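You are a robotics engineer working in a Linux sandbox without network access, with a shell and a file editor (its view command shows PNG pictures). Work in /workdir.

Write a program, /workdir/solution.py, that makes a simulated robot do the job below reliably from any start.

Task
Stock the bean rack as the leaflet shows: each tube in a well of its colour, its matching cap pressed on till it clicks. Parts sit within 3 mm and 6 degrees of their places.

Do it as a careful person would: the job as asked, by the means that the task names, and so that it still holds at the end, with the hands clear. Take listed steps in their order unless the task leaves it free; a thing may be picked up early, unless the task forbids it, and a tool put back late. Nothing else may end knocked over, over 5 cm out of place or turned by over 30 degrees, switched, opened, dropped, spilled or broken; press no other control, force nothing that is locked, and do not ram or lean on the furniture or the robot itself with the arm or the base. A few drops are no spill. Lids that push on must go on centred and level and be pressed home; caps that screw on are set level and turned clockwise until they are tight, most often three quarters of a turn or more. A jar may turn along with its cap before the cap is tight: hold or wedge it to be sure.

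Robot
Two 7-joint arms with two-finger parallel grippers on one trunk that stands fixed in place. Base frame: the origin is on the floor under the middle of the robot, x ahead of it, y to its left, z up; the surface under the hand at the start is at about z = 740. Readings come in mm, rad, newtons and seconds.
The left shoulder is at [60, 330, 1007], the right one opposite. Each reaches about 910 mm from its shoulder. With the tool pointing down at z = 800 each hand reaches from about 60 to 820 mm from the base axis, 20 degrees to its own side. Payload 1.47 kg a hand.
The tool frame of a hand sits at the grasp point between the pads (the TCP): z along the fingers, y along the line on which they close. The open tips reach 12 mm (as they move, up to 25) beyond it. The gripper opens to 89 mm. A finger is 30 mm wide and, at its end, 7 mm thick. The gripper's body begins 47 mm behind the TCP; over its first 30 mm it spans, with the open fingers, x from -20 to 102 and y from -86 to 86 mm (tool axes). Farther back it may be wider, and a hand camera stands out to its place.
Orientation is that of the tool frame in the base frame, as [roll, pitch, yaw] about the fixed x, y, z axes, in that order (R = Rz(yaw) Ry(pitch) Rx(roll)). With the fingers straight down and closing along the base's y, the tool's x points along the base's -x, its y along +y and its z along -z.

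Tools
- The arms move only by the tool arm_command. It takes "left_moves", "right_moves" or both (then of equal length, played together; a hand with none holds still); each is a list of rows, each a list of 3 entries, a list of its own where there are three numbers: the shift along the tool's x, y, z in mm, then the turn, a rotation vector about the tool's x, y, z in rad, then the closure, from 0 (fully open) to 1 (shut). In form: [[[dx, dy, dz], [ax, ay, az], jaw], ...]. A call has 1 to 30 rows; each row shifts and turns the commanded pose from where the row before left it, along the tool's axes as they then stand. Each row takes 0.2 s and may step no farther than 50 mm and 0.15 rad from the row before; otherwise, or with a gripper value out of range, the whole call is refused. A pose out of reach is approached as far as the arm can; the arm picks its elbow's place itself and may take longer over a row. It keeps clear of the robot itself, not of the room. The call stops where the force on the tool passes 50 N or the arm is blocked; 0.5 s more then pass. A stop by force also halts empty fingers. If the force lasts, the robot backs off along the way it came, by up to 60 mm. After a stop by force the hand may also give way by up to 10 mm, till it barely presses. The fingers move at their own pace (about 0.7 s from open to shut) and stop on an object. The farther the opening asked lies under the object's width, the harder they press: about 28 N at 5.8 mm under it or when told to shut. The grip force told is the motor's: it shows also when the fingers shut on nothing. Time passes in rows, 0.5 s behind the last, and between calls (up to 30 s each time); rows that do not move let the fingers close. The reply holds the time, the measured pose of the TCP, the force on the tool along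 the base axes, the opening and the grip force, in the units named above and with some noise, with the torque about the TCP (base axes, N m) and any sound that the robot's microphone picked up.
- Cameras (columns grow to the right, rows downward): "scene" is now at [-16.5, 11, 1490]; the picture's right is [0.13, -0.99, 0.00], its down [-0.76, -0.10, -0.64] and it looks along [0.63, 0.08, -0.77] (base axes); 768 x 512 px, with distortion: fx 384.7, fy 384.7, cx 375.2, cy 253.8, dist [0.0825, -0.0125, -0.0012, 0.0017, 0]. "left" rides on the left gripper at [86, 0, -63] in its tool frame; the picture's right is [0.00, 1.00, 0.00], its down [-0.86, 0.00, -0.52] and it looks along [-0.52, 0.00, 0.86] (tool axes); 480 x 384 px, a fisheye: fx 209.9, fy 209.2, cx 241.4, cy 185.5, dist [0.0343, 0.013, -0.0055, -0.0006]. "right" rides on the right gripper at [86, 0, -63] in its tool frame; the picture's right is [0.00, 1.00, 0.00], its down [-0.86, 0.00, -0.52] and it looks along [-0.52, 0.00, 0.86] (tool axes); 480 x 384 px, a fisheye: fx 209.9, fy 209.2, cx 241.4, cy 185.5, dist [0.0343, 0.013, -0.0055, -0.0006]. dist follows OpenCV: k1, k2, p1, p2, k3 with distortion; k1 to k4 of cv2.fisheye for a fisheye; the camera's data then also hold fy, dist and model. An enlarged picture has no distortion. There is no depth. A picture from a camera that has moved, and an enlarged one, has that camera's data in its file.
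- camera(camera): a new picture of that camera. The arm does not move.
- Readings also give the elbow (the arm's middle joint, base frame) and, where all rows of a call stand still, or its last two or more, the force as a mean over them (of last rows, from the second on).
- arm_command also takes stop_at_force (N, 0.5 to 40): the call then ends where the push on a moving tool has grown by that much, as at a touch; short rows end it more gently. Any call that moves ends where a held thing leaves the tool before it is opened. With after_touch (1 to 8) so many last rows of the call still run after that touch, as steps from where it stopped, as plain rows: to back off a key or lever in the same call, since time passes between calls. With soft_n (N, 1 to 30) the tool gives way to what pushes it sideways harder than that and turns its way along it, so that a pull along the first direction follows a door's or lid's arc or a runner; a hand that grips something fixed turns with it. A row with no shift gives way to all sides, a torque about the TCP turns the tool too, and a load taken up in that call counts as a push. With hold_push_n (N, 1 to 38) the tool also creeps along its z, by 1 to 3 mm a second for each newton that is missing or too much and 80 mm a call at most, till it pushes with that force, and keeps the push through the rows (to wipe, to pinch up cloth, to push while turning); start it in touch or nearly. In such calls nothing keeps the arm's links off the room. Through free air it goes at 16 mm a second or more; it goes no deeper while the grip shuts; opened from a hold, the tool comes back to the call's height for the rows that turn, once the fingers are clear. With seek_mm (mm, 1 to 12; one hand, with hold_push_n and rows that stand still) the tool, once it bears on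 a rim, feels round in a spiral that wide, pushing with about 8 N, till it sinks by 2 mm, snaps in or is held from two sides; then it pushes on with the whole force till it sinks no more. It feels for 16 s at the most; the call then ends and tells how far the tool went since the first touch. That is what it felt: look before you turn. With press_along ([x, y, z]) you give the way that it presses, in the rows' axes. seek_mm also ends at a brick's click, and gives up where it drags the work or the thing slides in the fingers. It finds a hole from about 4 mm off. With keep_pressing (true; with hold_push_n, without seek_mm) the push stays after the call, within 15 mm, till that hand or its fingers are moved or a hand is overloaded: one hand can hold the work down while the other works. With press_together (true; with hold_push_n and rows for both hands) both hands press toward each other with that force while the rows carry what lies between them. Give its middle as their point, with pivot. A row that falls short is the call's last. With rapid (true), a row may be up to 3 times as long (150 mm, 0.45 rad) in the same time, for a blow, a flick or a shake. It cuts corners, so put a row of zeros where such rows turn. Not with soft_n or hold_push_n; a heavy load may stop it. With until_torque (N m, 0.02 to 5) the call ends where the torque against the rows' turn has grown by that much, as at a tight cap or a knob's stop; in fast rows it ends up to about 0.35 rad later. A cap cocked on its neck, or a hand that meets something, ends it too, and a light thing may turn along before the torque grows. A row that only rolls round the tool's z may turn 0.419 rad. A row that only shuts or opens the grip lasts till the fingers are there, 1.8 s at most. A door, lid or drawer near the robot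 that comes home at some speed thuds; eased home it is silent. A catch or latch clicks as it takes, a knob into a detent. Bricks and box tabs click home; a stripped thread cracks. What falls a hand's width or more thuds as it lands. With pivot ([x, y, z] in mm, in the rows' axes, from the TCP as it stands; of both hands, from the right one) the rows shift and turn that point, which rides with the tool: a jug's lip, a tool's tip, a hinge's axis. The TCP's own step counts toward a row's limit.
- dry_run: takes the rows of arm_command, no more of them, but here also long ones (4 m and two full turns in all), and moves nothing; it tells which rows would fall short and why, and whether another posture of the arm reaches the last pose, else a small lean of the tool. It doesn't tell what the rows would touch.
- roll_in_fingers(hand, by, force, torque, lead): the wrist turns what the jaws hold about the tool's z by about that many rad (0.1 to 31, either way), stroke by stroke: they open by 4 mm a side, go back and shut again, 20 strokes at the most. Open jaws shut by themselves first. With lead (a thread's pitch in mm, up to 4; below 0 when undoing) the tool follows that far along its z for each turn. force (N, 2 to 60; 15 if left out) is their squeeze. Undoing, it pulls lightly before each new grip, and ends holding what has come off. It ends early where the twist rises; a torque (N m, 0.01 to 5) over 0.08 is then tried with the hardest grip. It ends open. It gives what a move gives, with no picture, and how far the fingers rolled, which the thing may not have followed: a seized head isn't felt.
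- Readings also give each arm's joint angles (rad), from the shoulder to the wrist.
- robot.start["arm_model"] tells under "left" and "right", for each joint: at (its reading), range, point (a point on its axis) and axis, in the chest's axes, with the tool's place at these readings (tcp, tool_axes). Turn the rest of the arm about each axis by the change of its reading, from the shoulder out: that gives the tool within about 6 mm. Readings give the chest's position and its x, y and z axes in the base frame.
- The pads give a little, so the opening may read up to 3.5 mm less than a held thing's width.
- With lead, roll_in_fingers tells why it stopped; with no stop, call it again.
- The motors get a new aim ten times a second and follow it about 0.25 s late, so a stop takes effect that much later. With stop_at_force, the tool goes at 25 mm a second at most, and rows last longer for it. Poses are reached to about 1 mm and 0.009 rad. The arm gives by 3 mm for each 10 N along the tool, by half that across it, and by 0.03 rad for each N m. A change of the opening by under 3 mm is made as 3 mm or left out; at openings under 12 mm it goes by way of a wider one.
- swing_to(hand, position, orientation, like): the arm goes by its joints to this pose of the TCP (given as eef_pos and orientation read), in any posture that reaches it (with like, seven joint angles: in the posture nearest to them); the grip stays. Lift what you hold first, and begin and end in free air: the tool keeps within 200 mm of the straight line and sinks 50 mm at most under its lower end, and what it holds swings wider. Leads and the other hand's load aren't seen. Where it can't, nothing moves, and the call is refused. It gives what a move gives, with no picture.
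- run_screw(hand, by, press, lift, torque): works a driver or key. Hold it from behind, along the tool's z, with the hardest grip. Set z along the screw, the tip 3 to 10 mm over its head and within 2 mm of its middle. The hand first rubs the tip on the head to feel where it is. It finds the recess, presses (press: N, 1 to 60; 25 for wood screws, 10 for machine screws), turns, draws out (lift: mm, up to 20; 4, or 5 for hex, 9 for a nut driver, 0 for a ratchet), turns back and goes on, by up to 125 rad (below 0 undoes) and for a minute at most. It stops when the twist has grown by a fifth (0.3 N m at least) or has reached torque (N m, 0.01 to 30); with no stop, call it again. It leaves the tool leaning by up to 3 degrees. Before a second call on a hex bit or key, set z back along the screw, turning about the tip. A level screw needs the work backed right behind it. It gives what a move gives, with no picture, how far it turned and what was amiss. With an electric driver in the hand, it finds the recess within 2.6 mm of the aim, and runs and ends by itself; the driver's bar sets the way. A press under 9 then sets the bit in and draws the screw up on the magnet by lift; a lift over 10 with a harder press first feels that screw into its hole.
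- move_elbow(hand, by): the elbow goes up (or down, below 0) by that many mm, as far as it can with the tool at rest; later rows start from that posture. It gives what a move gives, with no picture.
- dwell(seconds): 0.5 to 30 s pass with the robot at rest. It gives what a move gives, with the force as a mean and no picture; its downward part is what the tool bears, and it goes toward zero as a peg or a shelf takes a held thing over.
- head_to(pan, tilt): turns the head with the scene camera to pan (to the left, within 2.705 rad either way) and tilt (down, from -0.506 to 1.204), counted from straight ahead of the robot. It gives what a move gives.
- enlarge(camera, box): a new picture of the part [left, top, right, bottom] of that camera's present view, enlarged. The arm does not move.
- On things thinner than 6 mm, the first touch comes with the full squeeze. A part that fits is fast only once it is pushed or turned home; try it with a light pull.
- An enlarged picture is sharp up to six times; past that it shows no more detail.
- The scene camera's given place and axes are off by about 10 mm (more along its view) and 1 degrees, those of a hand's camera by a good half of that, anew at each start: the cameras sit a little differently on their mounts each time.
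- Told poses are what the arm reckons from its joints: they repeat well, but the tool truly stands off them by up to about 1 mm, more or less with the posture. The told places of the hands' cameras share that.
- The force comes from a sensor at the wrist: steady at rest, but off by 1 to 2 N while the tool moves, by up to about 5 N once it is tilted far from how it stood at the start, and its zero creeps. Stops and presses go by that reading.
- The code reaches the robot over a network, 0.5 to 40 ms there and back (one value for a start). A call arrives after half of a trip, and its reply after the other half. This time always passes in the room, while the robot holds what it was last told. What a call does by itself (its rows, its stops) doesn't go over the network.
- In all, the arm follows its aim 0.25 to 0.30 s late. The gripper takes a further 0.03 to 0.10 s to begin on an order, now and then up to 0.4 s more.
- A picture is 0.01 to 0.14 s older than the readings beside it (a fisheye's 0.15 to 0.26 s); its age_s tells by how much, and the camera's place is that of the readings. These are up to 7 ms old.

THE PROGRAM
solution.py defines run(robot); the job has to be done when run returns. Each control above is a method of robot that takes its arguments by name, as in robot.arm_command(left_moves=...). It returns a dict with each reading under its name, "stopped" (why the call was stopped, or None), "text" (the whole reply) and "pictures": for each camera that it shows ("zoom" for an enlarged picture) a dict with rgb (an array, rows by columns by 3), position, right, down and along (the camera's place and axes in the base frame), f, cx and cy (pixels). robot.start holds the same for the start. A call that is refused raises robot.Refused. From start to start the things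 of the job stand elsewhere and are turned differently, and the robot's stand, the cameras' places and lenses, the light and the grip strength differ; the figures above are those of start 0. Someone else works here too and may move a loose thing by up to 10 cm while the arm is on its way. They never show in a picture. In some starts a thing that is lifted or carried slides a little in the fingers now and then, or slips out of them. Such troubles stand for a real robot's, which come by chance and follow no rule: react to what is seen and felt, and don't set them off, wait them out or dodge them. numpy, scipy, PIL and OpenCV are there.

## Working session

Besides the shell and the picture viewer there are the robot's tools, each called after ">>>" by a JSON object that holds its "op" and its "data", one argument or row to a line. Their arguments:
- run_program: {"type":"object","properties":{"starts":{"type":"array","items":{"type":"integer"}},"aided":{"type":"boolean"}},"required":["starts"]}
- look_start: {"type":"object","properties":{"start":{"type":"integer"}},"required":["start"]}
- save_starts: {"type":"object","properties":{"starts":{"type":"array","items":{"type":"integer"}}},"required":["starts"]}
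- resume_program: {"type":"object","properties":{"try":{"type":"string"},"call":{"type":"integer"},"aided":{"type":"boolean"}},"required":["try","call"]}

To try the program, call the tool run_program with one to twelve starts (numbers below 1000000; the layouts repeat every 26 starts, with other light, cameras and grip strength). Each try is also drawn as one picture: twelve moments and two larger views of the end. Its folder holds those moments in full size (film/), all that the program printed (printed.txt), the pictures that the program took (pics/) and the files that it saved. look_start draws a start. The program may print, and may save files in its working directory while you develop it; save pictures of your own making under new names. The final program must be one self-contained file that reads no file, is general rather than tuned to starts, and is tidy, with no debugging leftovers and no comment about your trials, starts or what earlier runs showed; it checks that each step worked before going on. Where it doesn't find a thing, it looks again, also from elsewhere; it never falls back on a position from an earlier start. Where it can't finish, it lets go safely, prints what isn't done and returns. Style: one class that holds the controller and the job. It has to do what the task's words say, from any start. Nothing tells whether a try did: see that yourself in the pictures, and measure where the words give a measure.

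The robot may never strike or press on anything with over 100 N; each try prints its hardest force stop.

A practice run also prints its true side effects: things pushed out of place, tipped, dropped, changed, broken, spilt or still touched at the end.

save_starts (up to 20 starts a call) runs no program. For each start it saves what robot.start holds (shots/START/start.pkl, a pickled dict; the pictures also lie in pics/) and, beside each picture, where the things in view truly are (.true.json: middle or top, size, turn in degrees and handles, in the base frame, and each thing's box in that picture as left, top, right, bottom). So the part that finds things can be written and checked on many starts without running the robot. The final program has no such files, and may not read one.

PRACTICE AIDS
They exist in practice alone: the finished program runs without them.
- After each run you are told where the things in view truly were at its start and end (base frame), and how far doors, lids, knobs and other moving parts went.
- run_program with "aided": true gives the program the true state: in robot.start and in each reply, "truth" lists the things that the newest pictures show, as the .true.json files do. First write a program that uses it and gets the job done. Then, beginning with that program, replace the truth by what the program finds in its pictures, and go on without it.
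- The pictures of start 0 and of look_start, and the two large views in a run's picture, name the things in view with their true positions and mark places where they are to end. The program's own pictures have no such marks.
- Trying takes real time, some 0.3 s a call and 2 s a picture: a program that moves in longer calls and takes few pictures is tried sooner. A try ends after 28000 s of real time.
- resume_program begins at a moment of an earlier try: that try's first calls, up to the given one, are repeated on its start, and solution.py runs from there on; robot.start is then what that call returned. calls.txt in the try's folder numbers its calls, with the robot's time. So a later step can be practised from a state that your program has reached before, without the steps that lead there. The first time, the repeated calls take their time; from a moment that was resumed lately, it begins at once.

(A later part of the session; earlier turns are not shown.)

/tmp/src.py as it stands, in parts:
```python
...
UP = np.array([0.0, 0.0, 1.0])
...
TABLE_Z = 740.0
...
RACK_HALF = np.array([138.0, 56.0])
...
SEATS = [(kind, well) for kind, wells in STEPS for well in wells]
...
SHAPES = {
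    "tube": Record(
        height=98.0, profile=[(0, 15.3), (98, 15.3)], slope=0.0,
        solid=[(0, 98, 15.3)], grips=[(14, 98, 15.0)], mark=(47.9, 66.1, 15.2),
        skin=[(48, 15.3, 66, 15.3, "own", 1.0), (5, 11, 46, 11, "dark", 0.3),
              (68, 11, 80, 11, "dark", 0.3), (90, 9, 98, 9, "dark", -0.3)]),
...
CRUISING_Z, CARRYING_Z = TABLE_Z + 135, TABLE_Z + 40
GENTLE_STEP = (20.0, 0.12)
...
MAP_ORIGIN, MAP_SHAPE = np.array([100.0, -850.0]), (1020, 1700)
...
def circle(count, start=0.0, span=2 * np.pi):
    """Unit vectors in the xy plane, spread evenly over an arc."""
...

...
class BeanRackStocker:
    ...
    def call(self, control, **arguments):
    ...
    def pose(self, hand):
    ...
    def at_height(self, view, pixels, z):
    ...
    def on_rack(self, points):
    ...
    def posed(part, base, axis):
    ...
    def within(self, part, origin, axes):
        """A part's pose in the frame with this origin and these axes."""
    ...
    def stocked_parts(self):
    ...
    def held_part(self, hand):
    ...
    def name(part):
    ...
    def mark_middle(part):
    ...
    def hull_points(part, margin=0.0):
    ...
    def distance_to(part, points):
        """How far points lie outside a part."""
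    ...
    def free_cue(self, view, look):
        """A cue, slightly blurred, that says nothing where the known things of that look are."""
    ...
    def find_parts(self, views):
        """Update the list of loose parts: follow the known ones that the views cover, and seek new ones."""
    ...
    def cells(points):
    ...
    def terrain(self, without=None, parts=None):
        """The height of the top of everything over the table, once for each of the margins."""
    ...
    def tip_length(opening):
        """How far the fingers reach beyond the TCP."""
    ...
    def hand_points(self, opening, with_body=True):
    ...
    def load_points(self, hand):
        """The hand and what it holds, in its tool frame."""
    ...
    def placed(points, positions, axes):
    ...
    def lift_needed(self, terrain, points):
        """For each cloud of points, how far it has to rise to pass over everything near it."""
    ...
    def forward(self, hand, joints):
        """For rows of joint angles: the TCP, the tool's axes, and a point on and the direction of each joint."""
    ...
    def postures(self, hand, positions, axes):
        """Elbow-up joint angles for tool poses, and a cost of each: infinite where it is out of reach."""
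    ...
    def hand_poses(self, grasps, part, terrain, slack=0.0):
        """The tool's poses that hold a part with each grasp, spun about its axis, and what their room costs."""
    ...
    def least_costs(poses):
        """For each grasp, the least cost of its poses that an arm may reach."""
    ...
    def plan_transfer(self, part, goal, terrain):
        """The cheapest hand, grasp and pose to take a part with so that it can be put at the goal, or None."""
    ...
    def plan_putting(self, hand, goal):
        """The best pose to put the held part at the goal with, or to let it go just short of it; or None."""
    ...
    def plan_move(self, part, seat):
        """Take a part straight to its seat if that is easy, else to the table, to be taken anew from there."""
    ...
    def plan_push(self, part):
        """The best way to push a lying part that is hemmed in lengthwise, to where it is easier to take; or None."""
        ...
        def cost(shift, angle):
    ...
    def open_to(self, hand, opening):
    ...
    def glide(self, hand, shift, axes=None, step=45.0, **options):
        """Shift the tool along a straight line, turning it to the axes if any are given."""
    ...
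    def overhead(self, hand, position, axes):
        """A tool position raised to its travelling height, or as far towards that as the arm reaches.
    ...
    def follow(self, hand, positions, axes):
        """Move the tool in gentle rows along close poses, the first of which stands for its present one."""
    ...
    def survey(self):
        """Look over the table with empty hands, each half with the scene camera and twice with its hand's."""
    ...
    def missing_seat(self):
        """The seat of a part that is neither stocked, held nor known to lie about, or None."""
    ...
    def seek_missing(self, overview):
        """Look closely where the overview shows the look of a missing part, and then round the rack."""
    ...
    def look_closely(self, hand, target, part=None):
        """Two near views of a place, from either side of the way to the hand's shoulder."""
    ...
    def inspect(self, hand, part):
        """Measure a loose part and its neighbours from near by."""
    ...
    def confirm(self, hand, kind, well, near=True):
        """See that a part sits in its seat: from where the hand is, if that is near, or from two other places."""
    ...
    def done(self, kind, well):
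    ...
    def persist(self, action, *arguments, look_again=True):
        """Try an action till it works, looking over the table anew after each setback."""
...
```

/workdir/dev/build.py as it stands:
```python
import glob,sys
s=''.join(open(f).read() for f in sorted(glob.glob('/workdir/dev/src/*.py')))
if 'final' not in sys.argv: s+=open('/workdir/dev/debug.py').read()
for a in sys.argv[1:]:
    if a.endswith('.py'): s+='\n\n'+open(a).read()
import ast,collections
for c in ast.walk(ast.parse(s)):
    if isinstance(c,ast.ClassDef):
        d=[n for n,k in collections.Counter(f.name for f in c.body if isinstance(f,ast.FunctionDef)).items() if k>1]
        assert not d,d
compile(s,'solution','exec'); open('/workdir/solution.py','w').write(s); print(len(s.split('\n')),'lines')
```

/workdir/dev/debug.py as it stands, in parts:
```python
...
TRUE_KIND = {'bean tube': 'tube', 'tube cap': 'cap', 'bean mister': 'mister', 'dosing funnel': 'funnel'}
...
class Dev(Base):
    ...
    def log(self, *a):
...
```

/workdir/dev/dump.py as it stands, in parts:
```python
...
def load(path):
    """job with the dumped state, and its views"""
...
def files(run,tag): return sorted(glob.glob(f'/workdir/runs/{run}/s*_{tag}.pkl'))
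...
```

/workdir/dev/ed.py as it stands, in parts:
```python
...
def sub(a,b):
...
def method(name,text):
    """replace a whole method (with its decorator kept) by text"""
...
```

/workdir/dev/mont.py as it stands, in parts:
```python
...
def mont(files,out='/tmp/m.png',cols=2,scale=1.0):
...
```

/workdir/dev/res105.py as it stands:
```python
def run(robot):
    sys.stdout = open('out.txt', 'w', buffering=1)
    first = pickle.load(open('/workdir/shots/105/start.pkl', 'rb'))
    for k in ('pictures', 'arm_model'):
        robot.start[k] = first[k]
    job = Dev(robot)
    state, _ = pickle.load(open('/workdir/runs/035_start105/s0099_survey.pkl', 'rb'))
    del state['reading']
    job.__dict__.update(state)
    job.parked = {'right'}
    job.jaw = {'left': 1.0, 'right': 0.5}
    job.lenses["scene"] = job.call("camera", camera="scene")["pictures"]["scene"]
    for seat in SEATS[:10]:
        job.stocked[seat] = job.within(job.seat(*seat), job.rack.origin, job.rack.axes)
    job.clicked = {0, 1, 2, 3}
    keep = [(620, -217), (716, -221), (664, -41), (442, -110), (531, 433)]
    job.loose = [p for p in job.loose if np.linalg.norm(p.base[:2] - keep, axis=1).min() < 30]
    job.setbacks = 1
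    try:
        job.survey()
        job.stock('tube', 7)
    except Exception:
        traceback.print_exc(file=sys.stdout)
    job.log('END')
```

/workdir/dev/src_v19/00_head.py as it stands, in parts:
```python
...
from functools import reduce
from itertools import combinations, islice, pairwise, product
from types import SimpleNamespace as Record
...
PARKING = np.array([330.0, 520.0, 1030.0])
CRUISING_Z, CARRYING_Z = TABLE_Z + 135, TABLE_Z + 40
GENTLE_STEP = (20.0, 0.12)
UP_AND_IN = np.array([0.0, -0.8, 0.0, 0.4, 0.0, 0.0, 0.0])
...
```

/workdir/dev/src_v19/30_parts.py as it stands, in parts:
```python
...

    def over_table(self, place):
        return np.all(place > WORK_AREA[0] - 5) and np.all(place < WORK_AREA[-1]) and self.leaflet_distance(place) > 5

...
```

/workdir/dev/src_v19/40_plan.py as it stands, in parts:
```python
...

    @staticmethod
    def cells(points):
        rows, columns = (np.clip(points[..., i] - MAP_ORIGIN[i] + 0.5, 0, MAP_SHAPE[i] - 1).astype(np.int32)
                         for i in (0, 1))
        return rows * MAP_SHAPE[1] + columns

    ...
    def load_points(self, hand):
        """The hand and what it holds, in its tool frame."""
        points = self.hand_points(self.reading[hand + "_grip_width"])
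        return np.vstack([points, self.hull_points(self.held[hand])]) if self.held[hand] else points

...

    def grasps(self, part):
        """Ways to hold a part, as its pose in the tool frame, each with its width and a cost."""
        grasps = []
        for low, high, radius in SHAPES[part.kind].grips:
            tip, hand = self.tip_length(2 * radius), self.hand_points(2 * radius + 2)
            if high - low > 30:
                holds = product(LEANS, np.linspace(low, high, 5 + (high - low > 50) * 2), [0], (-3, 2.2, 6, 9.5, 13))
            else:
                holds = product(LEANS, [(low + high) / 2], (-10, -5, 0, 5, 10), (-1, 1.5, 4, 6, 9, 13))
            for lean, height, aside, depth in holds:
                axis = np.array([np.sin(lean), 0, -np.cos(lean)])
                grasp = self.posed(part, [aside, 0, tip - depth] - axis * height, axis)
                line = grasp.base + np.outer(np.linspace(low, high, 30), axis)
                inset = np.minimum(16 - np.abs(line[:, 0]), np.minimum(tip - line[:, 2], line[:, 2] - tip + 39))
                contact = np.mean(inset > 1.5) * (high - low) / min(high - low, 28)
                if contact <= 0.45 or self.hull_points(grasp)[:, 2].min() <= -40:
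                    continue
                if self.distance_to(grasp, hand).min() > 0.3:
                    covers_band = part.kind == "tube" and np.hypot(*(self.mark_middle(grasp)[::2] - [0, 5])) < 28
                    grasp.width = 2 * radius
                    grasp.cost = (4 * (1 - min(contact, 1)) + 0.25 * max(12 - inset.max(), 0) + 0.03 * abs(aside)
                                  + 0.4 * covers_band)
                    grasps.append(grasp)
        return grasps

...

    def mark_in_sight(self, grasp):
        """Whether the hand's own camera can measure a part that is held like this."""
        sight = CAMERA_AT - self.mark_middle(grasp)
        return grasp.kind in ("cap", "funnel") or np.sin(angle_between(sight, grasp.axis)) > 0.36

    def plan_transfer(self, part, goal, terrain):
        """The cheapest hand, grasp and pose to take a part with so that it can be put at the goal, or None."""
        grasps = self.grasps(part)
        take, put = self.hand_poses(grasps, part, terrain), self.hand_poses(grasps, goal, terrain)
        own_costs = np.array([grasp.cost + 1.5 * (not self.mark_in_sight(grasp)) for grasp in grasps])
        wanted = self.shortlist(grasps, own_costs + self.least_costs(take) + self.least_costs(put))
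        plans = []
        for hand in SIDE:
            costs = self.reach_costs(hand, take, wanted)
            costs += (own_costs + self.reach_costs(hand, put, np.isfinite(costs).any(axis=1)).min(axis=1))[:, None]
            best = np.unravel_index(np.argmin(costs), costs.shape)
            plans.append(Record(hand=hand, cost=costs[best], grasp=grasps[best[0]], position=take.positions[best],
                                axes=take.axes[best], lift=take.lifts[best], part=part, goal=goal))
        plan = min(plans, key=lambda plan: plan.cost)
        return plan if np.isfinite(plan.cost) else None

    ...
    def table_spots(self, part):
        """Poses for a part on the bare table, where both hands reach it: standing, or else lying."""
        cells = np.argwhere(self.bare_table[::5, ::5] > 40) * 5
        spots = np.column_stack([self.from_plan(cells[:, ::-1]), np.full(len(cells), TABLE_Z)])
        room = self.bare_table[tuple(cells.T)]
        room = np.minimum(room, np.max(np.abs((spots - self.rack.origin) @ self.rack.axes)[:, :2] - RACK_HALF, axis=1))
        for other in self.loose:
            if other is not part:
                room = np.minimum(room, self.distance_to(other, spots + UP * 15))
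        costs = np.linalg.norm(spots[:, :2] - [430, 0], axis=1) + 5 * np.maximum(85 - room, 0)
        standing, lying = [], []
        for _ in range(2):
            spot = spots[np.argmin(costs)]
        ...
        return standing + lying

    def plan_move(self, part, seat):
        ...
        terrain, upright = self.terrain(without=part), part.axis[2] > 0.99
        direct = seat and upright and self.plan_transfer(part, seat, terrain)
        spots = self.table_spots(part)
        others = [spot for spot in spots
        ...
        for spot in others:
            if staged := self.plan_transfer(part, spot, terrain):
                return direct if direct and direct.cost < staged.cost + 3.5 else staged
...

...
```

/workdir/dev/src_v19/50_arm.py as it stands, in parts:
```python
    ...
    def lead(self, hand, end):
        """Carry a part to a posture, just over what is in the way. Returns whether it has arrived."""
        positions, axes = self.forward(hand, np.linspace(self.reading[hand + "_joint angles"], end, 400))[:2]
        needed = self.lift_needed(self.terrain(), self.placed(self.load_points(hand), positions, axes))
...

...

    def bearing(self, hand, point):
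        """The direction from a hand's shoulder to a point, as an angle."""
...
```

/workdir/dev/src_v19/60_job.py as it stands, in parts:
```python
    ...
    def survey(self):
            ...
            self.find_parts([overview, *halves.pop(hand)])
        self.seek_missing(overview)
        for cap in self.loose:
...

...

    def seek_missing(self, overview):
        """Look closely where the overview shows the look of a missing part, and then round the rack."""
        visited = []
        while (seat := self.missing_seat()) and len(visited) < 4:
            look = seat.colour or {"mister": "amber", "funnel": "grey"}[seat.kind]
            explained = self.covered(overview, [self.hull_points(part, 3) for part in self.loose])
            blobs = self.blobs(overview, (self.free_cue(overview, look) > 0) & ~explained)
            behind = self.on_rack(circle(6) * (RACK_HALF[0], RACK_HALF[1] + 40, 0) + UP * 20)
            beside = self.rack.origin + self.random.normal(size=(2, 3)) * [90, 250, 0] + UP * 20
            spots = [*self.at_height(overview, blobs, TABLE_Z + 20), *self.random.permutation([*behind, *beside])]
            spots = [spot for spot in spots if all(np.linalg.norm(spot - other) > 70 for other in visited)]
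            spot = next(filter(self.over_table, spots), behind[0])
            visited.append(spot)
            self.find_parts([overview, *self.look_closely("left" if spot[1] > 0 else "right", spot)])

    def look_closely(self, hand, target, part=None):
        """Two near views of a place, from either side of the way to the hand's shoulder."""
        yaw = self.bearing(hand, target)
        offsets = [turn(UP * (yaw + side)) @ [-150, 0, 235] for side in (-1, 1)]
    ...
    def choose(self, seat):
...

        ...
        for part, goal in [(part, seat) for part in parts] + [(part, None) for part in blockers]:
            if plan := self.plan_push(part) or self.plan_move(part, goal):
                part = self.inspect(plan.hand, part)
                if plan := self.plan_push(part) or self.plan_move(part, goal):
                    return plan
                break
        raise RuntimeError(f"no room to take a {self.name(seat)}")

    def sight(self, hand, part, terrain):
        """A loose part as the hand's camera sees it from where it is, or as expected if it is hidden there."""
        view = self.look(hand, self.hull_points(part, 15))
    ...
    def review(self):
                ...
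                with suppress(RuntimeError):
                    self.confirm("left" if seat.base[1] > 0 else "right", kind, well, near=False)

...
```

View /tmp/m.png

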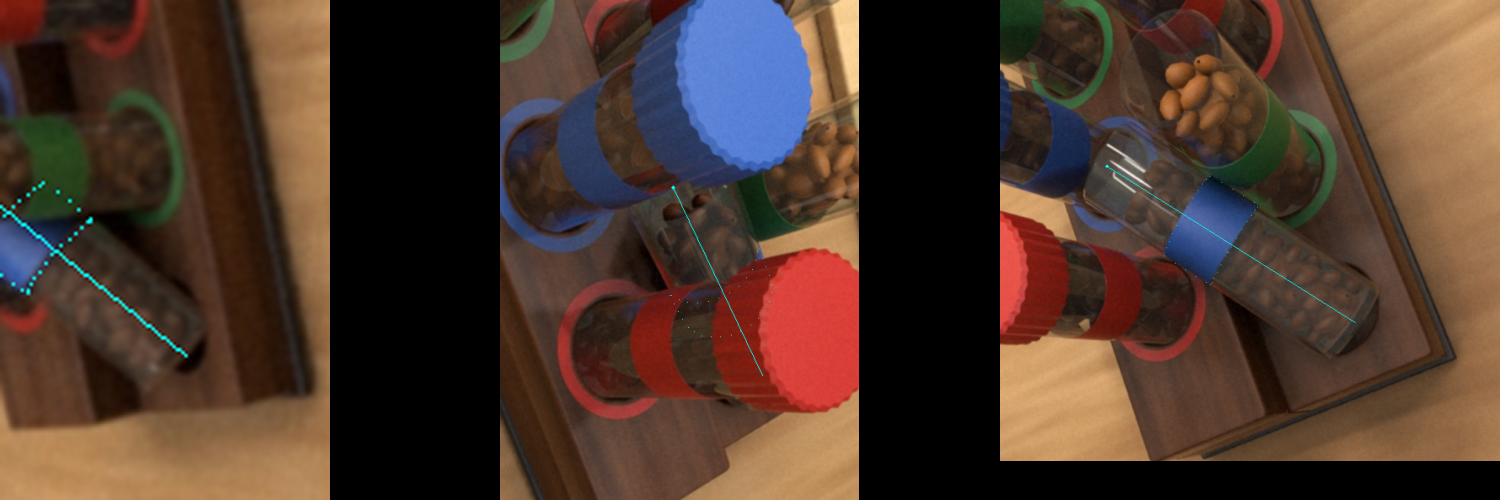

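```bash
cd /workdir/dev && cat > t52.py <<'E'
from dump import *
J,V=load('/workdir/runs/037_start105/s0050_survey.pkl')
part=[p for p in J.loose if p.kind=='tube'][0]
p2=J.posed(part,[485.33,104.93,772.95],[0.735,0.52,0.438])
T=J.terrain(without=part)
rng=np.random.default_rng(0)
def grasps(self,part,n):
    grasps=[]
    for low, high, radius in SHAPES[part.kind].grips:
        tip, hand = self.tip_length(2 * radius), self.hand_points(2 * radius + 2)
        for lean,height,aside,depth in zip(rng.uniform(-2.6,2.6,n),rng.uniform(low,high,n),np.zeros(n),rng.uniform(-3,13,n)):
                axis = np.array([np.sin(lean), 0, -np.cos(lean)])
                grasp = self.posed(part, [aside, 0, tip - depth] - axis * height, axis)
                line = grasp.base + np.outer(np.linspace(low, high, 30), axis)
                inset = np.minimum(16 - np.abs(line[:, 0]), np.minimum(tip - line[:, 2], line[:, 2] - tip + 39))
                contact = np.mean(inset > 1.5) * (high - low) / min(high - low, 28)
                if contact <= 0.45 or self.hull_points(grasp)[:, 2].min() <= -40: continue
                if self.distance_to(grasp, hand).min() > 0.3:
                    grasp.width=2*radius; grasp.cost=0; grasp.p=np.array([np.degrees(lean),height,depth,contact]); grasps.append(grasp)
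    return grasps
for low in (14,1):
  SHAPES['tube'].grips=[(low,98,15.)]
  g=grasps(J,p2,4000)
  for slack in (0,200):
    t=time.time(); po=J.hand_poses(g,p2,T,slack)
    print(low,slack,len(g),(po.grades>0).sum(), np.isfinite(J.least_costs(po)).sum(),time.time()-t)
    for i,j in np.argwhere(po.grades>0)[::max(1,(po.grades>0).sum()//10)]:
        print('   ',g[i].p,po.positions[i,j],'z',po.axes[i,j][:,2],'y',po.axes[i,j][:,1],po.grades[i,j])
E
python3 t52.py
```

```text
14 0 2733 5 5 3.7772905826568604
    [89.94 20.69  1.81  0.8 ] [494.77 106.72 802.34] z [ 0.25  0.39 -0.89] y [ 0.63 -0.76 -0.16] 1
    [78.7  22.07  1.81  0.5 ] [500.43 108.48 804.13] z [ 0.05  0.34 -0.94] y [ 0.65 -0.72 -0.23] 1
    [-94.5   23.45   1.72   0.5 ] [495.44 107.19 802.77] z [ 0.31  0.43 -0.85] y [-0.63  0.76  0.16] 1
    [-93.17  24.22   2.19   0.8 ] [496.52 108.05 802.97] z [ 0.29  0.42 -0.86] y [-0.63  0.76  0.16] 1
    [-89.63  21.66   1.55   0.8 ] [495.51 107.19 803.05] z [ 0.25  0.39 -0.89] y [-0.63  0.76  0.16] 1
14 200 2733 5 5 3.782369613647461
    [89.94 20.69  1.81  0.8 ] [494.77 106.72 802.34] z [ 0.25  0.39 -0.89] y [ 0.63 -0.76 -0.16] 1
    [78.7  22.07  1.81  0.5 ] [500.43 108.48 804.13] z [ 0.05  0.34 -0.94] y [ 0.65 -0.72 -0.23] 1
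    [-94.5   23.45   1.72   0.5 ] [495.44 107.19 802.77] z [ 0.31  0.43 -0.85] y [-0.63  0.76  0.16] 1
    [-93.17  24.22   2.19   0.8 ] [496.52 108.05 802.97] z [ 0.29  0.42 -0.86] y [-0.63  0.76  0.16] 1
    [-89.63  21.66   1.55   0.8 ] [495.51 107.19 803.05] z [ 0.25  0.39 -0.89] y [-0.63  0.76  0.16] 1
1 0 2728 9 9 3.6429848670959473
    [-104.07   27.93    1.27    0.46] [495.9  107.56 802.86] z [ 0.42  0.51 -0.75] y [-0.63  0.76  0.16] 1
    [77.64 23.58  1.72  0.58] [501.86 109.49 804.98] z [ 0.03  0.33 -0.94] y [ 0.65 -0.72 -0.23] 1
    [72.63 19.77  0.95  0.46] [500.62 108.54 804.45] z [-0.03  0.28 -0.96] y [ 0.65 -0.72 -0.23] 1
    [77.69 22.92  2.55  0.58] [501.39 109.41 803.91] z [ 0.03  0.33 -0.94] y [ 0.65 -0.72 -0.23] 1
    [-91.74  24.19   1.71   0.69] [496.78 108.12 803.64] z [ 0.27  0.41 -0.87] y [-0.63  0.76  0.16] 1
    [-64.55   1.81   0.51   0.58] [487.62 104.21 797.93] z [-0.04  0.07 -1.  ] y [-0.61  0.79  0.08] 1
    [107.85  26.27   0.92   0.46] [492.31 107.45 801.58] z [ 0.52  0.47 -0.72] y [ 0.61 -0.79 -0.08] 1
    [74.16 20.54  1.62  0.58] [501.97 107.38 803.52] z [-0.07  0.36 -0.93] y [ 0.66 -0.68 -0.31] 1
    [-63.99   6.11   2.12   0.58] [491.99 105.31 798.  ] z [-0.1   0.12 -0.99] y [-0.63  0.76  0.16] 1
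1 200 2728 10 9 3.6749258041381836
    [-104.07   27.93    1.27    0.46] [495.9  107.56 802.86] z [ 0.42  0.51 -0.75] y [-0.63  0.76  0.16] 1
    [77.64 23.58  1.72  0.58] [501.86 109.49 804.98] z [ 0.03  0.33 -0.94] y [ 0.65 -0.72 -0.23] 1
    [72.63 19.77  0.95  0.46] [500.62 108.54 804.45] z [-0.03  0.28 -0.96] y [ 0.65 -0.72 -0.23] 1
    [72.63 19.77  0.95  0.46] [501.92 107.14 803.92] z [-0.09  0.34 -0.94] y [ 0.66 -0.68 -0.31] 1
    [77.69 22.92  2.55  0.58] [501.39 109.41 803.91] z [ 0.03  0.33 -0.94] y [ 0.65 -0.72 -0.23] 1
    [-91.74  24.19   1.71   0.69] [496.78 108.12 803.64] z [ 0.27  0.41 -0.87] y [-0.63  0.76  0.16] 1
    [-64.55   1.81   0.51   0.58] [487.62 104.21 797.93] z [-0.04  0.07 -1.  ] y [-0.61  0.79  0.08] 1
    [107.85  26.27   0.92   0.46] [492.31 107.45 801.58] z [ 0.52  0.47 -0.72] y [ 0.61 -0.79 -0.08] 1
    [74.16 20.54  1.62  0.58] [501.97 107.38 803.52] z [-0.07  0.36 -0.93] y [ 0.66 -0.68 -0.31] 1
    [-63.99   6.11   2.12   0.58] [491.99 105.31 798.  ] z [-0.1   0.12 -0.99] y [-0.63  0.76  0.16] 1
```

```bash
cd /workdir/dev && cat ed.py && python3 - <<'E'
from ed import *
sub("from itertools import combinations, islice, pairwise, product","from itertools import combinations, compress, islice, pairwise, product")
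sub('''    def grasps(self, part):
        """Ways to hold a part, as its pose in the tool frame, each with its width and a cost."""
''','''    def grasps(self, part, scatter=0.0):
        """Ways to hold a part, as its pose in the tool frame, each with its width and a cost."""
''')
sub('''            for lean, height, aside, depth in holds:
                axis''','''            for hold in holds:
                lean, height, aside, depth = hold + scatter * self.random.uniform(-1, 1, 4) * [0.17, 7, 2.5, 2.5]
                axis''')
sub('''    def mark_in_sight(self, grasp):''','''    def roomy_grasps(self, part, terrain):
        """The grasps that a part's place has room for. Where they are few, each setback makes the search finer."""
        roomy = []
        for attempt in range(1 + 12 * min(self.setbacks, 3)):
            grasps = self.grasps(part, min(attempt, 1))
            roomy += compress(grasps, np.isfinite(self.least_costs(self.hand_poses(grasps, part, terrain))))
            if len(roomy) > 20:
                break
        return roomy

    def mark_in_sight(self, grasp):''')
sub('''    def plan_transfer(self, part, goal, terrain):
        """The cheapest hand, grasp and pose to take a part with so that it can be put at the goal, or None."""
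        grasps = self.grasps(part)
''','''    def plan_transfer(self, grasps, part, goal, terrain):
        """The cheapest hand, grasp and pose to take a part with so that it can be put at the goal, or None."""
''')
sub('''        direct = seat and upright and self.plan_transfer(part, seat, terrain)
''','''        if not (grasps := self.roomy_grasps(part, terrain)):
            return None
        direct = seat and upright and self.plan_transfer(grasps, part, seat, terrain)
''')
sub("self.plan_transfer(part, spot, terrain)","self.plan_transfer(grasps, part, spot, terrain)")
sub('''    def over_table(self, place):''','''    def rack_distance(self, points):
        """How far points lie beside the rack, seen from above."""
        return np.max(np.abs((points - self.rack.origin) @ self.rack.axes)[..., :2] - RACK_HALF, axis=-1)

    def over_table(self, place):''')
sub('''        room = self.bare_table[tuple(cells.T)]
        room = np.minimum(room, np.max(np.abs((spots - self.rack.origin) @ self.rack.axes)[:, :2] - RACK_HALF, axis=1))
''','''        room = np.minimum(self.bare_table[tuple(cells.T)], self.rack_distance(spots))
''')
method('seek_missing','''    def seek_missing(self, overview):
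        """Look closely where the overview shows the look of a missing part, and then on and round the rack."""
        visited = []
        while (seat := self.missing_seat()) and len(visited) < 4:
            look = seat.colour or {"mister": "amber", "funnel": "grey"}[seat.kind]
            explained = self.covered(overview, [self.hull_points(part, 3) for part in self.loose])
            blobs = self.blobs(overview, (self.free_cue(overview, look) > 0) & ~explained)
            low, high = (self.at_height(overview, blobs, TABLE_Z + height) for height in (20, 55))
            upon = self.on_rack([[-70, 0, 55], [70, 0, 55]])
            behind = self.on_rack(circle(6) * (RACK_HALF[0], RACK_HALF[1] + 40, 0) + UP * 20)
            beside = self.rack.origin + self.random.normal(size=(2, 3)) * [90, 250, 0] + UP * 20
            spots = [*np.where(self.rack_distance(high)[:, None] < 0, high, low),
                     *self.random.permutation([*upon, *behind, *beside])]
            spots = [spot for spot in spots if all(np.linalg.norm(spot - other) > 70 for other in visited)]
            spot = next(filter(self.over_table, spots), behind[0])
            visited.append(spot)
            self.find_parts([overview, *self.look_closely(self.near_hand(spot), spot, seat)])
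''')
sub('''    def bearing(self, hand, point):''','''    @staticmethod
    def near_hand(point):
        return "left" if point[1] > 0 else "right"

    def bearing(self, hand, point):''')
sub('''self.confirm("left" if seat.base[1] > 0 else "right", kind''','''self.confirm(self.near_hand(seat.base), kind''')
sub('''            if plan := self.plan_push(part) or self.plan_move(part, goal):
                part = self.inspect(plan.hand, part)
                if plan := self.plan_push(part) or self.plan_move(part, goal):
                    return plan
                break
''','''            if plan := self.plan_push(part) or self.plan_move(part, goal):
                hand = plan.hand
                break
        else:
            part, goal, hand = parts[0], seat, self.near_hand(parts[0].base)
        part = self.inspect(hand, part)
        if plan := self.plan_push(part) or self.plan_move(part, goal):
            return plan
''')
method('lead','''    def detours(self, terrain, path):
        """Offsets that bend a part's path aside, so that it passes over as little as it can, the best first."""
        shares = np.linspace(0, 1, len(path))[:, None]
        bends = self.random.normal(size=(600, 2, 3)) * np.linspace(0, [240, 240, 0], 600)[:, None]
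        offsets = 3 * shares * (1 - shares) * np.hstack([1 - shares, shares]) @ bends
        paths = (path + offsets)[:, ::4]
        things = np.minimum(terrain[-1][self.cells(paths)] - terrain[-1].min(), 100) / 20
        risks = 1 + things + 4 * (self.rack_distance(paths) < 30) + np.maximum(NEAREST_CARRY_X - paths[..., 0], 0) / 25
        costs = np.sum(risks[:, 1:] * np.linalg.norm(np.diff(paths, axis=1), axis=2), axis=1)
        order = np.argsort(costs)[:np.sum(costs < costs[0] - 40)]
        return offsets[[*order[:4], *order[4:60:8], 0]]

    def lead(self, hand, end):
        """Carry a part to a posture, round or just over what is in the way. Returns whether it has arrived."""
        direct, axes = self.forward(hand, np.linspace(self.reading[hand + "_joint angles"], end, 400))[:2]
        terrain, load = self.terrain(), self.load_points(hand)
        for positions in direct + self.detours(terrain, direct + axes @ self.mark_middle(self.held[hand])):
            needed = self.lift_needed(terrain, self.placed(load, positions, axes))
            covered = np.cumsum([0, *np.linalg.norm(np.diff(positions, axis=0), axis=1)])
            lifts = np.max(needed + 14 - np.abs(covered[:, None] - covered), axis=1, initial=0)
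            positions[:, 2] += lifts
            if lifts.max() < 170 and np.isfinite(self.postures(hand, positions[10::10], axes[10::10])[1]).all():
                self.glide(hand, UP * lifts[0], step=GENTLE_STEP[0])
                self.follow(hand, positions, axes)
                position, frame = self.pose(hand)
                return np.linalg.norm(position - positions[-1]) < 10 and np.abs(frame - axes[-1]).max() < 0.05
        return False
''')
sub('''CRUISING_Z, CARRYING_Z = TABLE_Z + 135, TABLE_Z + 40
''','''CRUISING_Z, CARRYING_Z, NEAREST_CARRY_X = TABLE_Z + 135, TABLE_Z + 40, 390.0
''')
E
python3 build.py; cat > t53.py <<'E'
from dump import *
# replay planned carries offline and draw them
import sys
def run_one(run,out):
    ims=[]; tot=np.zeros(4)
    for f in files(run,'inspect'):
        J,V=load(f)
        todo=[s for s in SEATS if s not in J.stocked][0]
        seat=J.seat(*todo); tgt=J.at_height(V[-1],np.array(V[-1].rgb.shape[1::-1])/2,780)
        c=[p for p in J.loose if J.name(p)==J.name(seat)]
        if not c: continue
        part=min(c,key=lambda p:np.linalg.norm(J.mark_middle(p)-tgt))
        plan=J.plan_move(part,seat)
        if not plan: continue
        h=plan.hand; J.held[h]=plan.grasp; J.loose=[p for p in J.loose if p is not part]
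        J.reading[h+'_grip_width']=plan.grasp.width
        p0=J.overhead(h,plan.position+UP*max(J.lift_needed(J.terrain(),plan.position+J.load_points(h)@plan.axes.T),0),plan.axes)
        J.reading[h+'_joint angles']=J.postures(h,p0[None],plan.axes[None])[0][0]
        put=J.plan_putting(h,plan.goal)
        p1=J.overhead(h,put.position+UP*put.lift,put.axes); end=J.postures(h,p1[None],put.axes[None])[0][0]
        got=[]
        J.glide=lambda *a,**k:None; J.follow=lambda hand,P,A:got.append(P+A@J.mark_middle(J.held[hand]))
        t=time.time(); J.lead(h,end); dt=time.time()-t
        P,A=J.forward(h,np.linspace(J.reading[h+'_joint angles'],end,400))[:2]; D=P+A@J.mark_middle(J.held[h])
        T=J.terrain()[0].reshape(MAP_SHAPE); im=np.repeat(np.clip(255-(T-740)*1.7,0,255).astype(np.uint8)[...,None],3,2).copy()
        st=[]
        for Q,col in [(D,(255,0,0))]+[(g,(0,160,0)) for g in got or [D]]:
            cv2.polylines(im,[(Q[:,1::-1]-MAP_ORIGIN[::-1]).astype(np.int32)],False,col,5)
            ds=np.linalg.norm(np.diff(Q[:,:2],axis=0),axis=1); st+=[ds.sum(),ds[J.rack_distance(Q[1:])<10].sum()]
        tot+=st
        print(todo,h,len(got),np.round(st),'%.1fs'%dt,'zmax %.0f'%(Q[:,2].max()-740))
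        ims.append(cv2.resize(im[100:850,250:1600][::-1,::-1],None,fx=.28,fy=.28,interpolation=cv2.INTER_AREA))
    print(tot); mont(ims,out,cols=4)
run_one(sys.argv[1],sys.argv[2])
E
(python3 t53.py 033_start93 /tmp/a.png > /tmp/a.txt & python3 t53.py 033_start91 /tmp/b.png >/tmp/b.txt & python3 t53.py 033_start104 /tmp/c.png >/tmp/c.txt; wait); cat /tmp/a.txt; tail -n1 /tmp/b.txt /tmp/c.txt
```

```text
import glob
def sub(a,b):
    fs=[f for f in glob.glob('/workdir/dev/src/*.py') if a in open(f).read()]
    assert len(fs)==1 and open(fs[0]).read().count(a)==1,(fs,a)
    s=open(fs[0]).read(); open(fs[0],'w').write(s.replace(a,b))
def method(name,text):
    """replace a whole method (with its decorator kept) by text"""
    import re
    fs=[f for f in glob.glob('/workdir/dev/src/*.py') if f'    def {name}(' in open(f).read()]
    assert len(fs)==1,(name,fs); s=open(fs[0]).read(); a=re.search(r'^    def %s\('%name,s,re.M).start()
    m=re.search(r'\n\n+(    def |    @|    # ---|def )',s[a:]); b=a+m.start()+1 if m else len(s)
    open(fs[0],'w').write(s[:a]+text.strip('\n')+'\n'+s[b:])
2088 lines
('tube', 0) left 1 [330.  71. 330.  71.] 0.1s zmax 202
('tube', 3) left 1 [320. 231. 580.  98.] 0.3s zmax 202
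('tube', 1) left 1 [314. 122. 403.  40.] 0.1s zmax 220
('tube', 2) left 1 [401. 186. 524.  95.] 0.2s zmax 220
('cap', 0) left 1 [150.   0. 150.   0.] 0.1s zmax 89
('cap', 0) left 1 [276. 238. 435. 106.] 0.2s zmax 171
('cap', 3) right 1 [132.  46. 152.  40.] 0.2s zmax 171
('cap', 1) right 1 [256.   0. 256.   0.] 0.2s zmax 56
('cap', 1) left 1 [302. 198. 331. 101.] 0.3s zmax 177
('cap', 2) right 1 [390.   0. 387.   0.] 0.2s zmax 97
('cap', 2) left 1 [261. 139. 319. 104.] 0.2s zmax 177
('tube', 5) left 1 [125.  99. 191.  41.] 0.1s zmax 157
('tube', 6) left 1 [630. 231. 644.   0.] 0.2s zmax 90
('tube', 6) right 1 [293.   0.  92.   0.] 0.1s zmax 97
('tube', 6) right 1 [315.   0. 146.   0.] 0.1s zmax 97
('tube', 6) left 1 [290. 149. 368.  39.] 0.1s zmax 202
('tube', 7) left 1 [490.   0. 470.   0.] 0.1s zmax 100
('tube', 7) left 1 [268.   0.  74.   0.] 0.1s zmax 97
('tube', 7) left 1 [292.  20. 142.   0.] 0.1s zmax 154
('tube', 7) left 1 [172.  66. 200.  39.] 0.1s zmax 202
('cap', 5) right 1 [452. 112. 657.  48.] 0.1s zmax 177
('cap', 6) right 1 [443. 132. 431.   0.] 0.1s zmax 119
('cap', 6) right 1 [311. 106. 644.  40.] 0.1s zmax 177
('cap', 7) right 1 [286. 108. 546.  44.] 0.1s zmax 177
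('mister', 4) left 1 [726. 312. 711.   0.] 0.1s zmax 79
('mister', 4) left 1 [272.   0.  97.   0.] 0.1s zmax 76
('mister', 4) left 1 [351. 261. 405.  39.] 0.1s zmax 186
('funnel', 8) right 1 [234.  72. 314.  41.] 0.1s zmax 196
[9082.25 2899.02 9998.85  984.49]
==> /tmp/b.txt <==
[7853.05 2411.41 7896.52  981.92]

==> /tmp/c.txt <==
[7653.88 2311.87 8664.25 1216.2 ]
```

View /tmp/a.png

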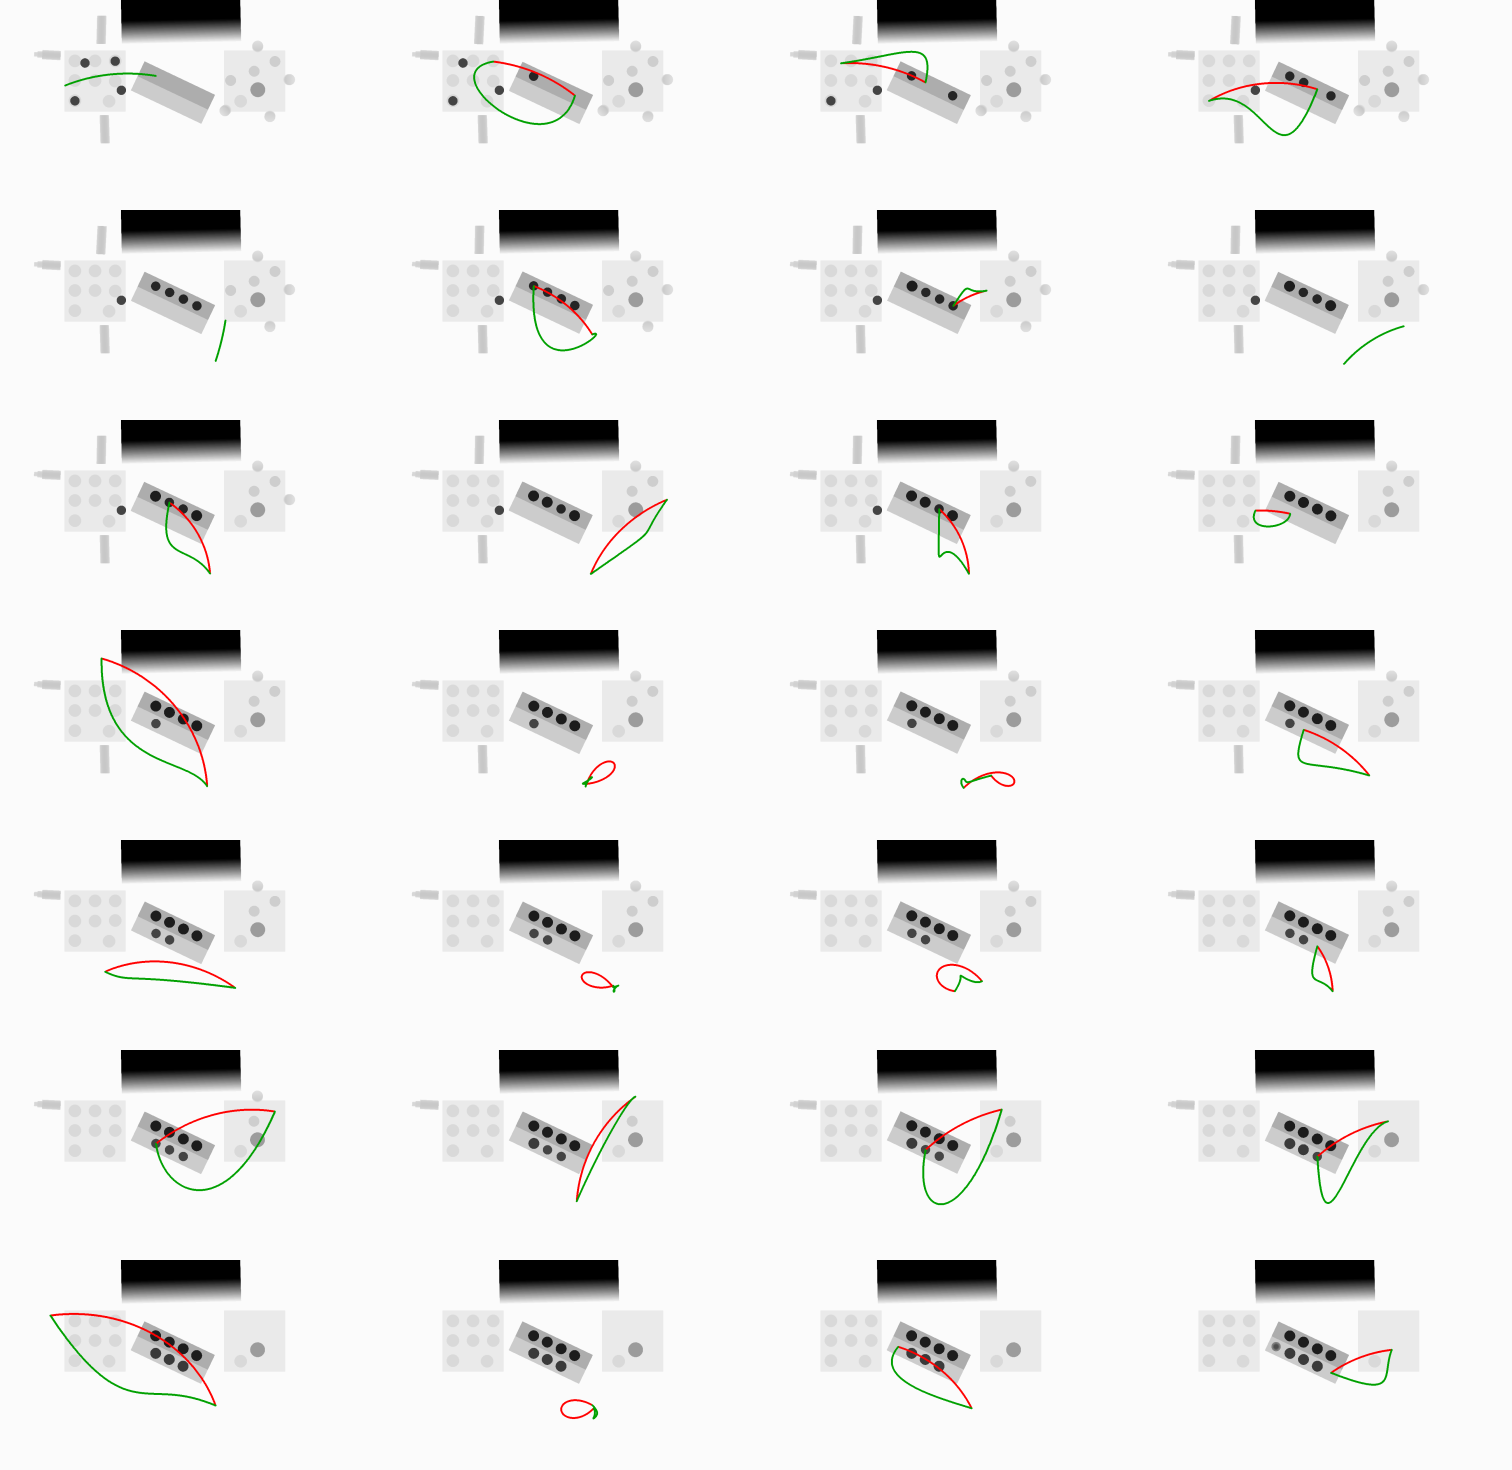

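```bash
cd /workdir/dev && python3 - <<'E'
s=open('res105.py').read()
a=s.index("    job.setbacks = 1")
s=s[:a]+'''    job.survey()
    job.persist(job.stock, 'tube', 7)
    job.log('END')
'''
open('res105.py','w').write(s)
E
python3 build.py res105.py; rm -rf ../runs/037_start105/pics ../runs/034_start105/pics
```

```text
2110 lines
```

>>> {"op": "resume_program", "data": {
  "try": "034_start105",
  "call": 869,
  "aided": true
}}

```text
start 105: the program ran to its end; ended at 1281 s after 214 calls; force stops 0; side effects: none; picture: runs/038_start105/film.png
truly, at the start (base frame, mm): tube rack middle [599.0, 147.0, 763.0], turned 3.0 degrees; bean tube middle [631.0, 454.0, 799.0], turned -91.0 degrees; bean tube middle [677.0, 500.0, 799.0], turned 166.0 degrees; bean tube middle [462.0, 552.0, 755.0], turned -94.0 degrees; bean tube middle [724.0, 349.0, 799.0], turned 154.0 degrees; bean tube middle [602.0, 505.0, 799.0], turned 129.0 degrees; bean tube middle [722.0, 628.0, 755.0], turned 180.0 degrees; bean tube middle [543.0, 283.0, 755.0], turned 176.0 degrees; dosing funnel middle [442.0, -110.0, 763.0], turned 116.0 degrees; bean mister middle [531.0, 433.0, 796.0], turned 86.0 degrees; tube cap middle [647.0, -102.0, 758.0], turned -11.0 degrees; tube cap middle [620.0, -217.0, 758.0], turned -55.0 degrees; tube cap middle [548.0, -23.0, 758.0], turned 172.0 degrees; tube cap middle [546.0, -227.0, 756.0], turned 43.0 degrees; tube cap middle [716.0, -221.0, 754.0], turned -132.0 degrees; tube cap middle [664.0, -41.0, 758.0], turned -5.0 degrees
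truly, at the end (base frame, mm): tube rack middle [599.0, 147.0, 763.0], turned 3.0 degrees; bean tube middle [517.0, 170.0, 817.0], turned -88.0 degrees; bean tube middle [571.0, 173.0, 817.0], turned 139.0 degrees; bean tube middle [547.0, 116.0, 799.0], turned -115.0 degrees; bean tube middle [679.0, 180.0, 817.0], turned 141.0 degrees; bean tube middle [625.0, 177.0, 817.0], turned 98.0 degrees; bean tube middle [602.0, 119.0, 799.0], turned -175.0 degrees; bean tube middle [655.0, 123.0, 799.0], turned 0.0 degrees; dosing funnel middle [442.0, -110.0, 763.0], turned 116.0 degrees; bean mister middle [531.0, 433.0, 796.0], turned 86.0 degrees; tube cap middle [679.0, 180.0, 862.0], turned 33.0 degrees; tube cap middle [620.0, -217.0, 758.0], turned -55.0 degrees; tube cap middle [625.0, 177.0, 862.0], turned 126.0 degrees; tube cap middle [517.0, 170.0, 862.0], turned -102.0 degrees; tube cap middle [716.0, -221.0, 754.0], turned -132.0 degrees; tube cap middle [664.0, -41.0, 758.0], turned -5.0 degrees
```

```bash
cd /workdir/runs; d=$(ls | tail -1); echo $d; cut -c1-220 $d/out.txt
```

```text
038_start105
  10  994.3     rack scene [0.07 0.17] h 0.01 [0.76]
  50 1051.7 survey 6 + 10 boards 2 9 cpu 34 rss 388
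  50 1051.7 ===== tube 7 try 0 cpu 34 rss 388
  62 1065.8 inspect left blue tube [484.4 105.9 773.5] t64.6 sh[0.61 0.97] err[0.4 0.2 0.5] tt64 moved [-0.4  0.3  0.1] 6
  62 1065.8 FAIL tube 7 no room to take a blue tube
Setback: no room to take a blue tube
  70 1072.8     rack scene [0. 0.] h 0.01 [0.76]
  97 1092.6 survey 6 + 10 boards 2 9 cpu 73 rss 398
  97 1092.6 ===== tube 7 try 1 cpu 73 rss 398
 110 1131.3 inspect left blue tube [484.4 105.8 773.5] t64.8 sh[0.88 0.97] err[0.4 0.2 0.4] tt64 moved [-1.3 -1.3  0.5] 6
 110 1131.3 take right cost 7.9 lean 77 tilt 19 lift 111 base [-23.3   0.   27.5] -> [469.   0. 755.] [-1.  0.  0.]
 115 1151.3     sight blue tube [484.3 105.5 773.4] t64.8 sh[0.77] err[ 0.3 -0.1  0.3] tt64 dtool [-0.27  0.22 -0.11] dang 0.0
 119 1158.9     sight blue tube [484.5 105.2 773.4] t64.8 sh[0.83] err[ 0.5 -0.5  0.3] tt64 dtool [-0.04  0.34 -0.06] dang 0.0
 122 1164.2    held [-23.32  -0.    26.97] w 29.5
 124 1170.3     follow dt 5.1 z 143 40 143 40 err [ 0.01  0.16 -0.03] at [440.3   2.  816.1] q3 0.17
 126 1171.3     measure_held blue tube [469.4   0.2 794.6] t90.1 sh[0.87] err[ 0.4  0.3 -0.5] tt89 dtool [-0.17  0.14  0.22] dang 0.1
 128 1176.0     set_down [440.3   1.4 776.5] [-0.2, -0.3, 0.5] True
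 143 1192.7 inspect left blue tube [469.3   1.5 755.3] t90.0 sh[0.93 0.93] err[0.3 0.2 0.3] tt90 moved [0.3 1.5 0. ] 6
 143 1192.7 take right cost 6.2 lean -45 tilt 45 lift 39 base [49.5  0.  72.1] -> [420.   0. 740.] [0. 0. 1.]
 148 1204.9     sight blue tube [468.7   1.7 755.3] t90.0 sh[0.94] err[-0.3  0.4  0.3] tt90 dtool [-0.43 -0.15 -0.4 ] dang 0.0
 152 1207.8     sight blue tube [468.7   1.7 755.2] t90.0 sh[0.95] err[-0.3  0.3  0.2] tt90 dtool [-0.04  0.01  0.02] dang 0.1
 156 1213.0    held [49.3   0.   71.55] w 29.5
 158 1218.4     follow dt 4.3 z 79 37 102 40 err [-0.43 -0.22  0.25] at [434.8  -4.3 865.7] q3 0.22
 160 1219.5     measure_held blue tube [419.7  -0.  779.9] t0.4 sh[0.73] err[-0.6 -0.2 -0.1] tt1 dtool [-0.31 -0.06  0.73] dang 0.1
 162 1224.0     set_down [436.1  -4.  825.9] [0.0, 0.6, -1.3] True
 177 1239.3 inspect left blue tube [420.9   0.5 740. ] t0.0 sh[0.8  0.71] err[-0.1 -0.5  0. ] tt0 moved [0.9 0.5 0. ] 6
 177 1239.3 take left cost 0.9 lean 0 tilt 0 lift 39 base [ 0.   0.  92.6] -> [655. 122. 750.] [0. 0. 1.]
 181 1248.2     sight blue tube [421.    0.8 740. ] t0.0 sh[0.72] err[-0.  -0.2 -0. ] tt0 dtool [-0.14 -0.26  0.  ] dang 0.0
 186 1251.6     sight blue tube [421.1   0.7 740. ] t0.0 sh[0.73] err[ 0.1 -0.3 -0. ] tt0 dtool [ 0.14 -0.    0.  ] dang 0.0
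 189 1256.1    held [ 0.65  0.   92.1 ] w 29.5
 191 1261.0     follow dt 3.9 z 40 40 101 101 err [ 0.65 -0.79 -0.46] at [655.5 121.7 932.6] q3 -0.04
 193 1262.0     measure_held blue tube [656.3 120.6 840.4] t0.5 sh[0.81] err[-0.  -0.   0.4] tt0 dtool [ 0.39 -0.03 -0.22] dang 0.2
 195 1263.0     rack left [0.35 0.21] h 0.65 [0.98]
 201 1266.8     measure_held blue tube [655.2 122.  787.3] t0.6 sh[0.86] err[-0.1 -0.6  0.3] tt0 dtool [0.38 0.05 0.06] dang 0.0
 201 1266.8     rack left [-0.05 -0.11] h 0.30 [0.76]
 206 1274.6     tap tube from [ 0.07 -0.24] at [-0.09  0.07 10.77] tool [-0.1   0.05] False [0.1, -0.3, 0.4] [0.03, 0.01, 0.02]
 207 1276.7     tap tube from [-0.09  0.07] at [ 0.37 -0.04 -0.03] tool [ 0.22 -0.3 ] False [0.3, -0.1, 2.7] [0.05, 0.08, 0.03]
 214 1280.7     rack left [-0.2   0.29] h 0.06 [0.77]
 214 1280.7     seen_at blue tube [655.1 122.6 750.1] t0.0 sh[0.75] err[ 0.1 -0.4  0.1] tt0 dtool [-0.23 -0.37 -0.1 ] dang 0.0
 214 1280.7 END
```

```bash
cd /workdir/dev && rm -rf ../runs/038*/pics; cat > drops.py <<'E'
TRIES = 4
class Drops(Dev):
    dropped = False
    dice = np.random.default_rng()

    def follow(self, hand, P, A):
        over = np.flatnonzero(self.rack_distance(P + A @ self.mark_middle(self.held[hand])) < 5)
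        if not self.dropped and len(self.stocked) >= 3 and len(over) and over[-1] == len(P) - 1 and over[0] > 5:
            self.dropped = True
            if self.dice.random() < 0.6:
                k = self.dice.choice(over)
                Dev.follow(self, hand, P[:k], A[:k])
                part = self.held_part(hand)
                self.held[hand] = None
                self.open_to(hand, self.reading[hand + '_grip_width'] + 4)
                self.call('dwell', seconds=2)
                self.log('DROP', self.name(part), 'at rack', self.within(part, self.rack.origin, self.rack.axes).base)
                self.fresh = True
                raise RuntimeError('dropped on purpose')
        Dev.follow(self, hand, P, A)

    def overview(self):
        v = Dev.overview(self)
        for t in self.truth:
            c = np.array(t['centre'], float)
            if t['name'] in TRUE_KIND and self.stocked and self.rack_distance(c) < 30 and not any(
                    p.kind == TRUE_KIND[t['name']] and np.linalg.norm(p.base + UP * SHAPES[p.kind].height / 2 - c) < 3 for p in self.stocked_parts()):
                self.log('ONRACK', t['name'], (c - self.rack.origin) @ self.rack.axes, 'tilt', t['tilt'], c)
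        return v


def run(robot):
    sys.stdout = open('out.txt', 'w', buffering=1)
    job = Drops(robot)
    job.persist(job.get_ready, look_again=False) and job.persist(job.survey, look_again=False)
    job.persist(job.draw_rack_near)
    lost = 0
    for kind, well in SEATS:
        job.dropped = False
        if kind != 'cap' or job.done('tube', well):
            ok = job.persist(job.stock, kind, well)
            job.log('RESULT', kind, well, ok, 'setbacks', job.setbacks)
            lost += not ok
            if not ok:
                job.persist(job.empty_hands)
            if lost > 1:
                break
    job.persist(job.withdraw, look_again=False)
    job.log('END')
E
python3 build.py drops.py
```

```text
2139 lines
```

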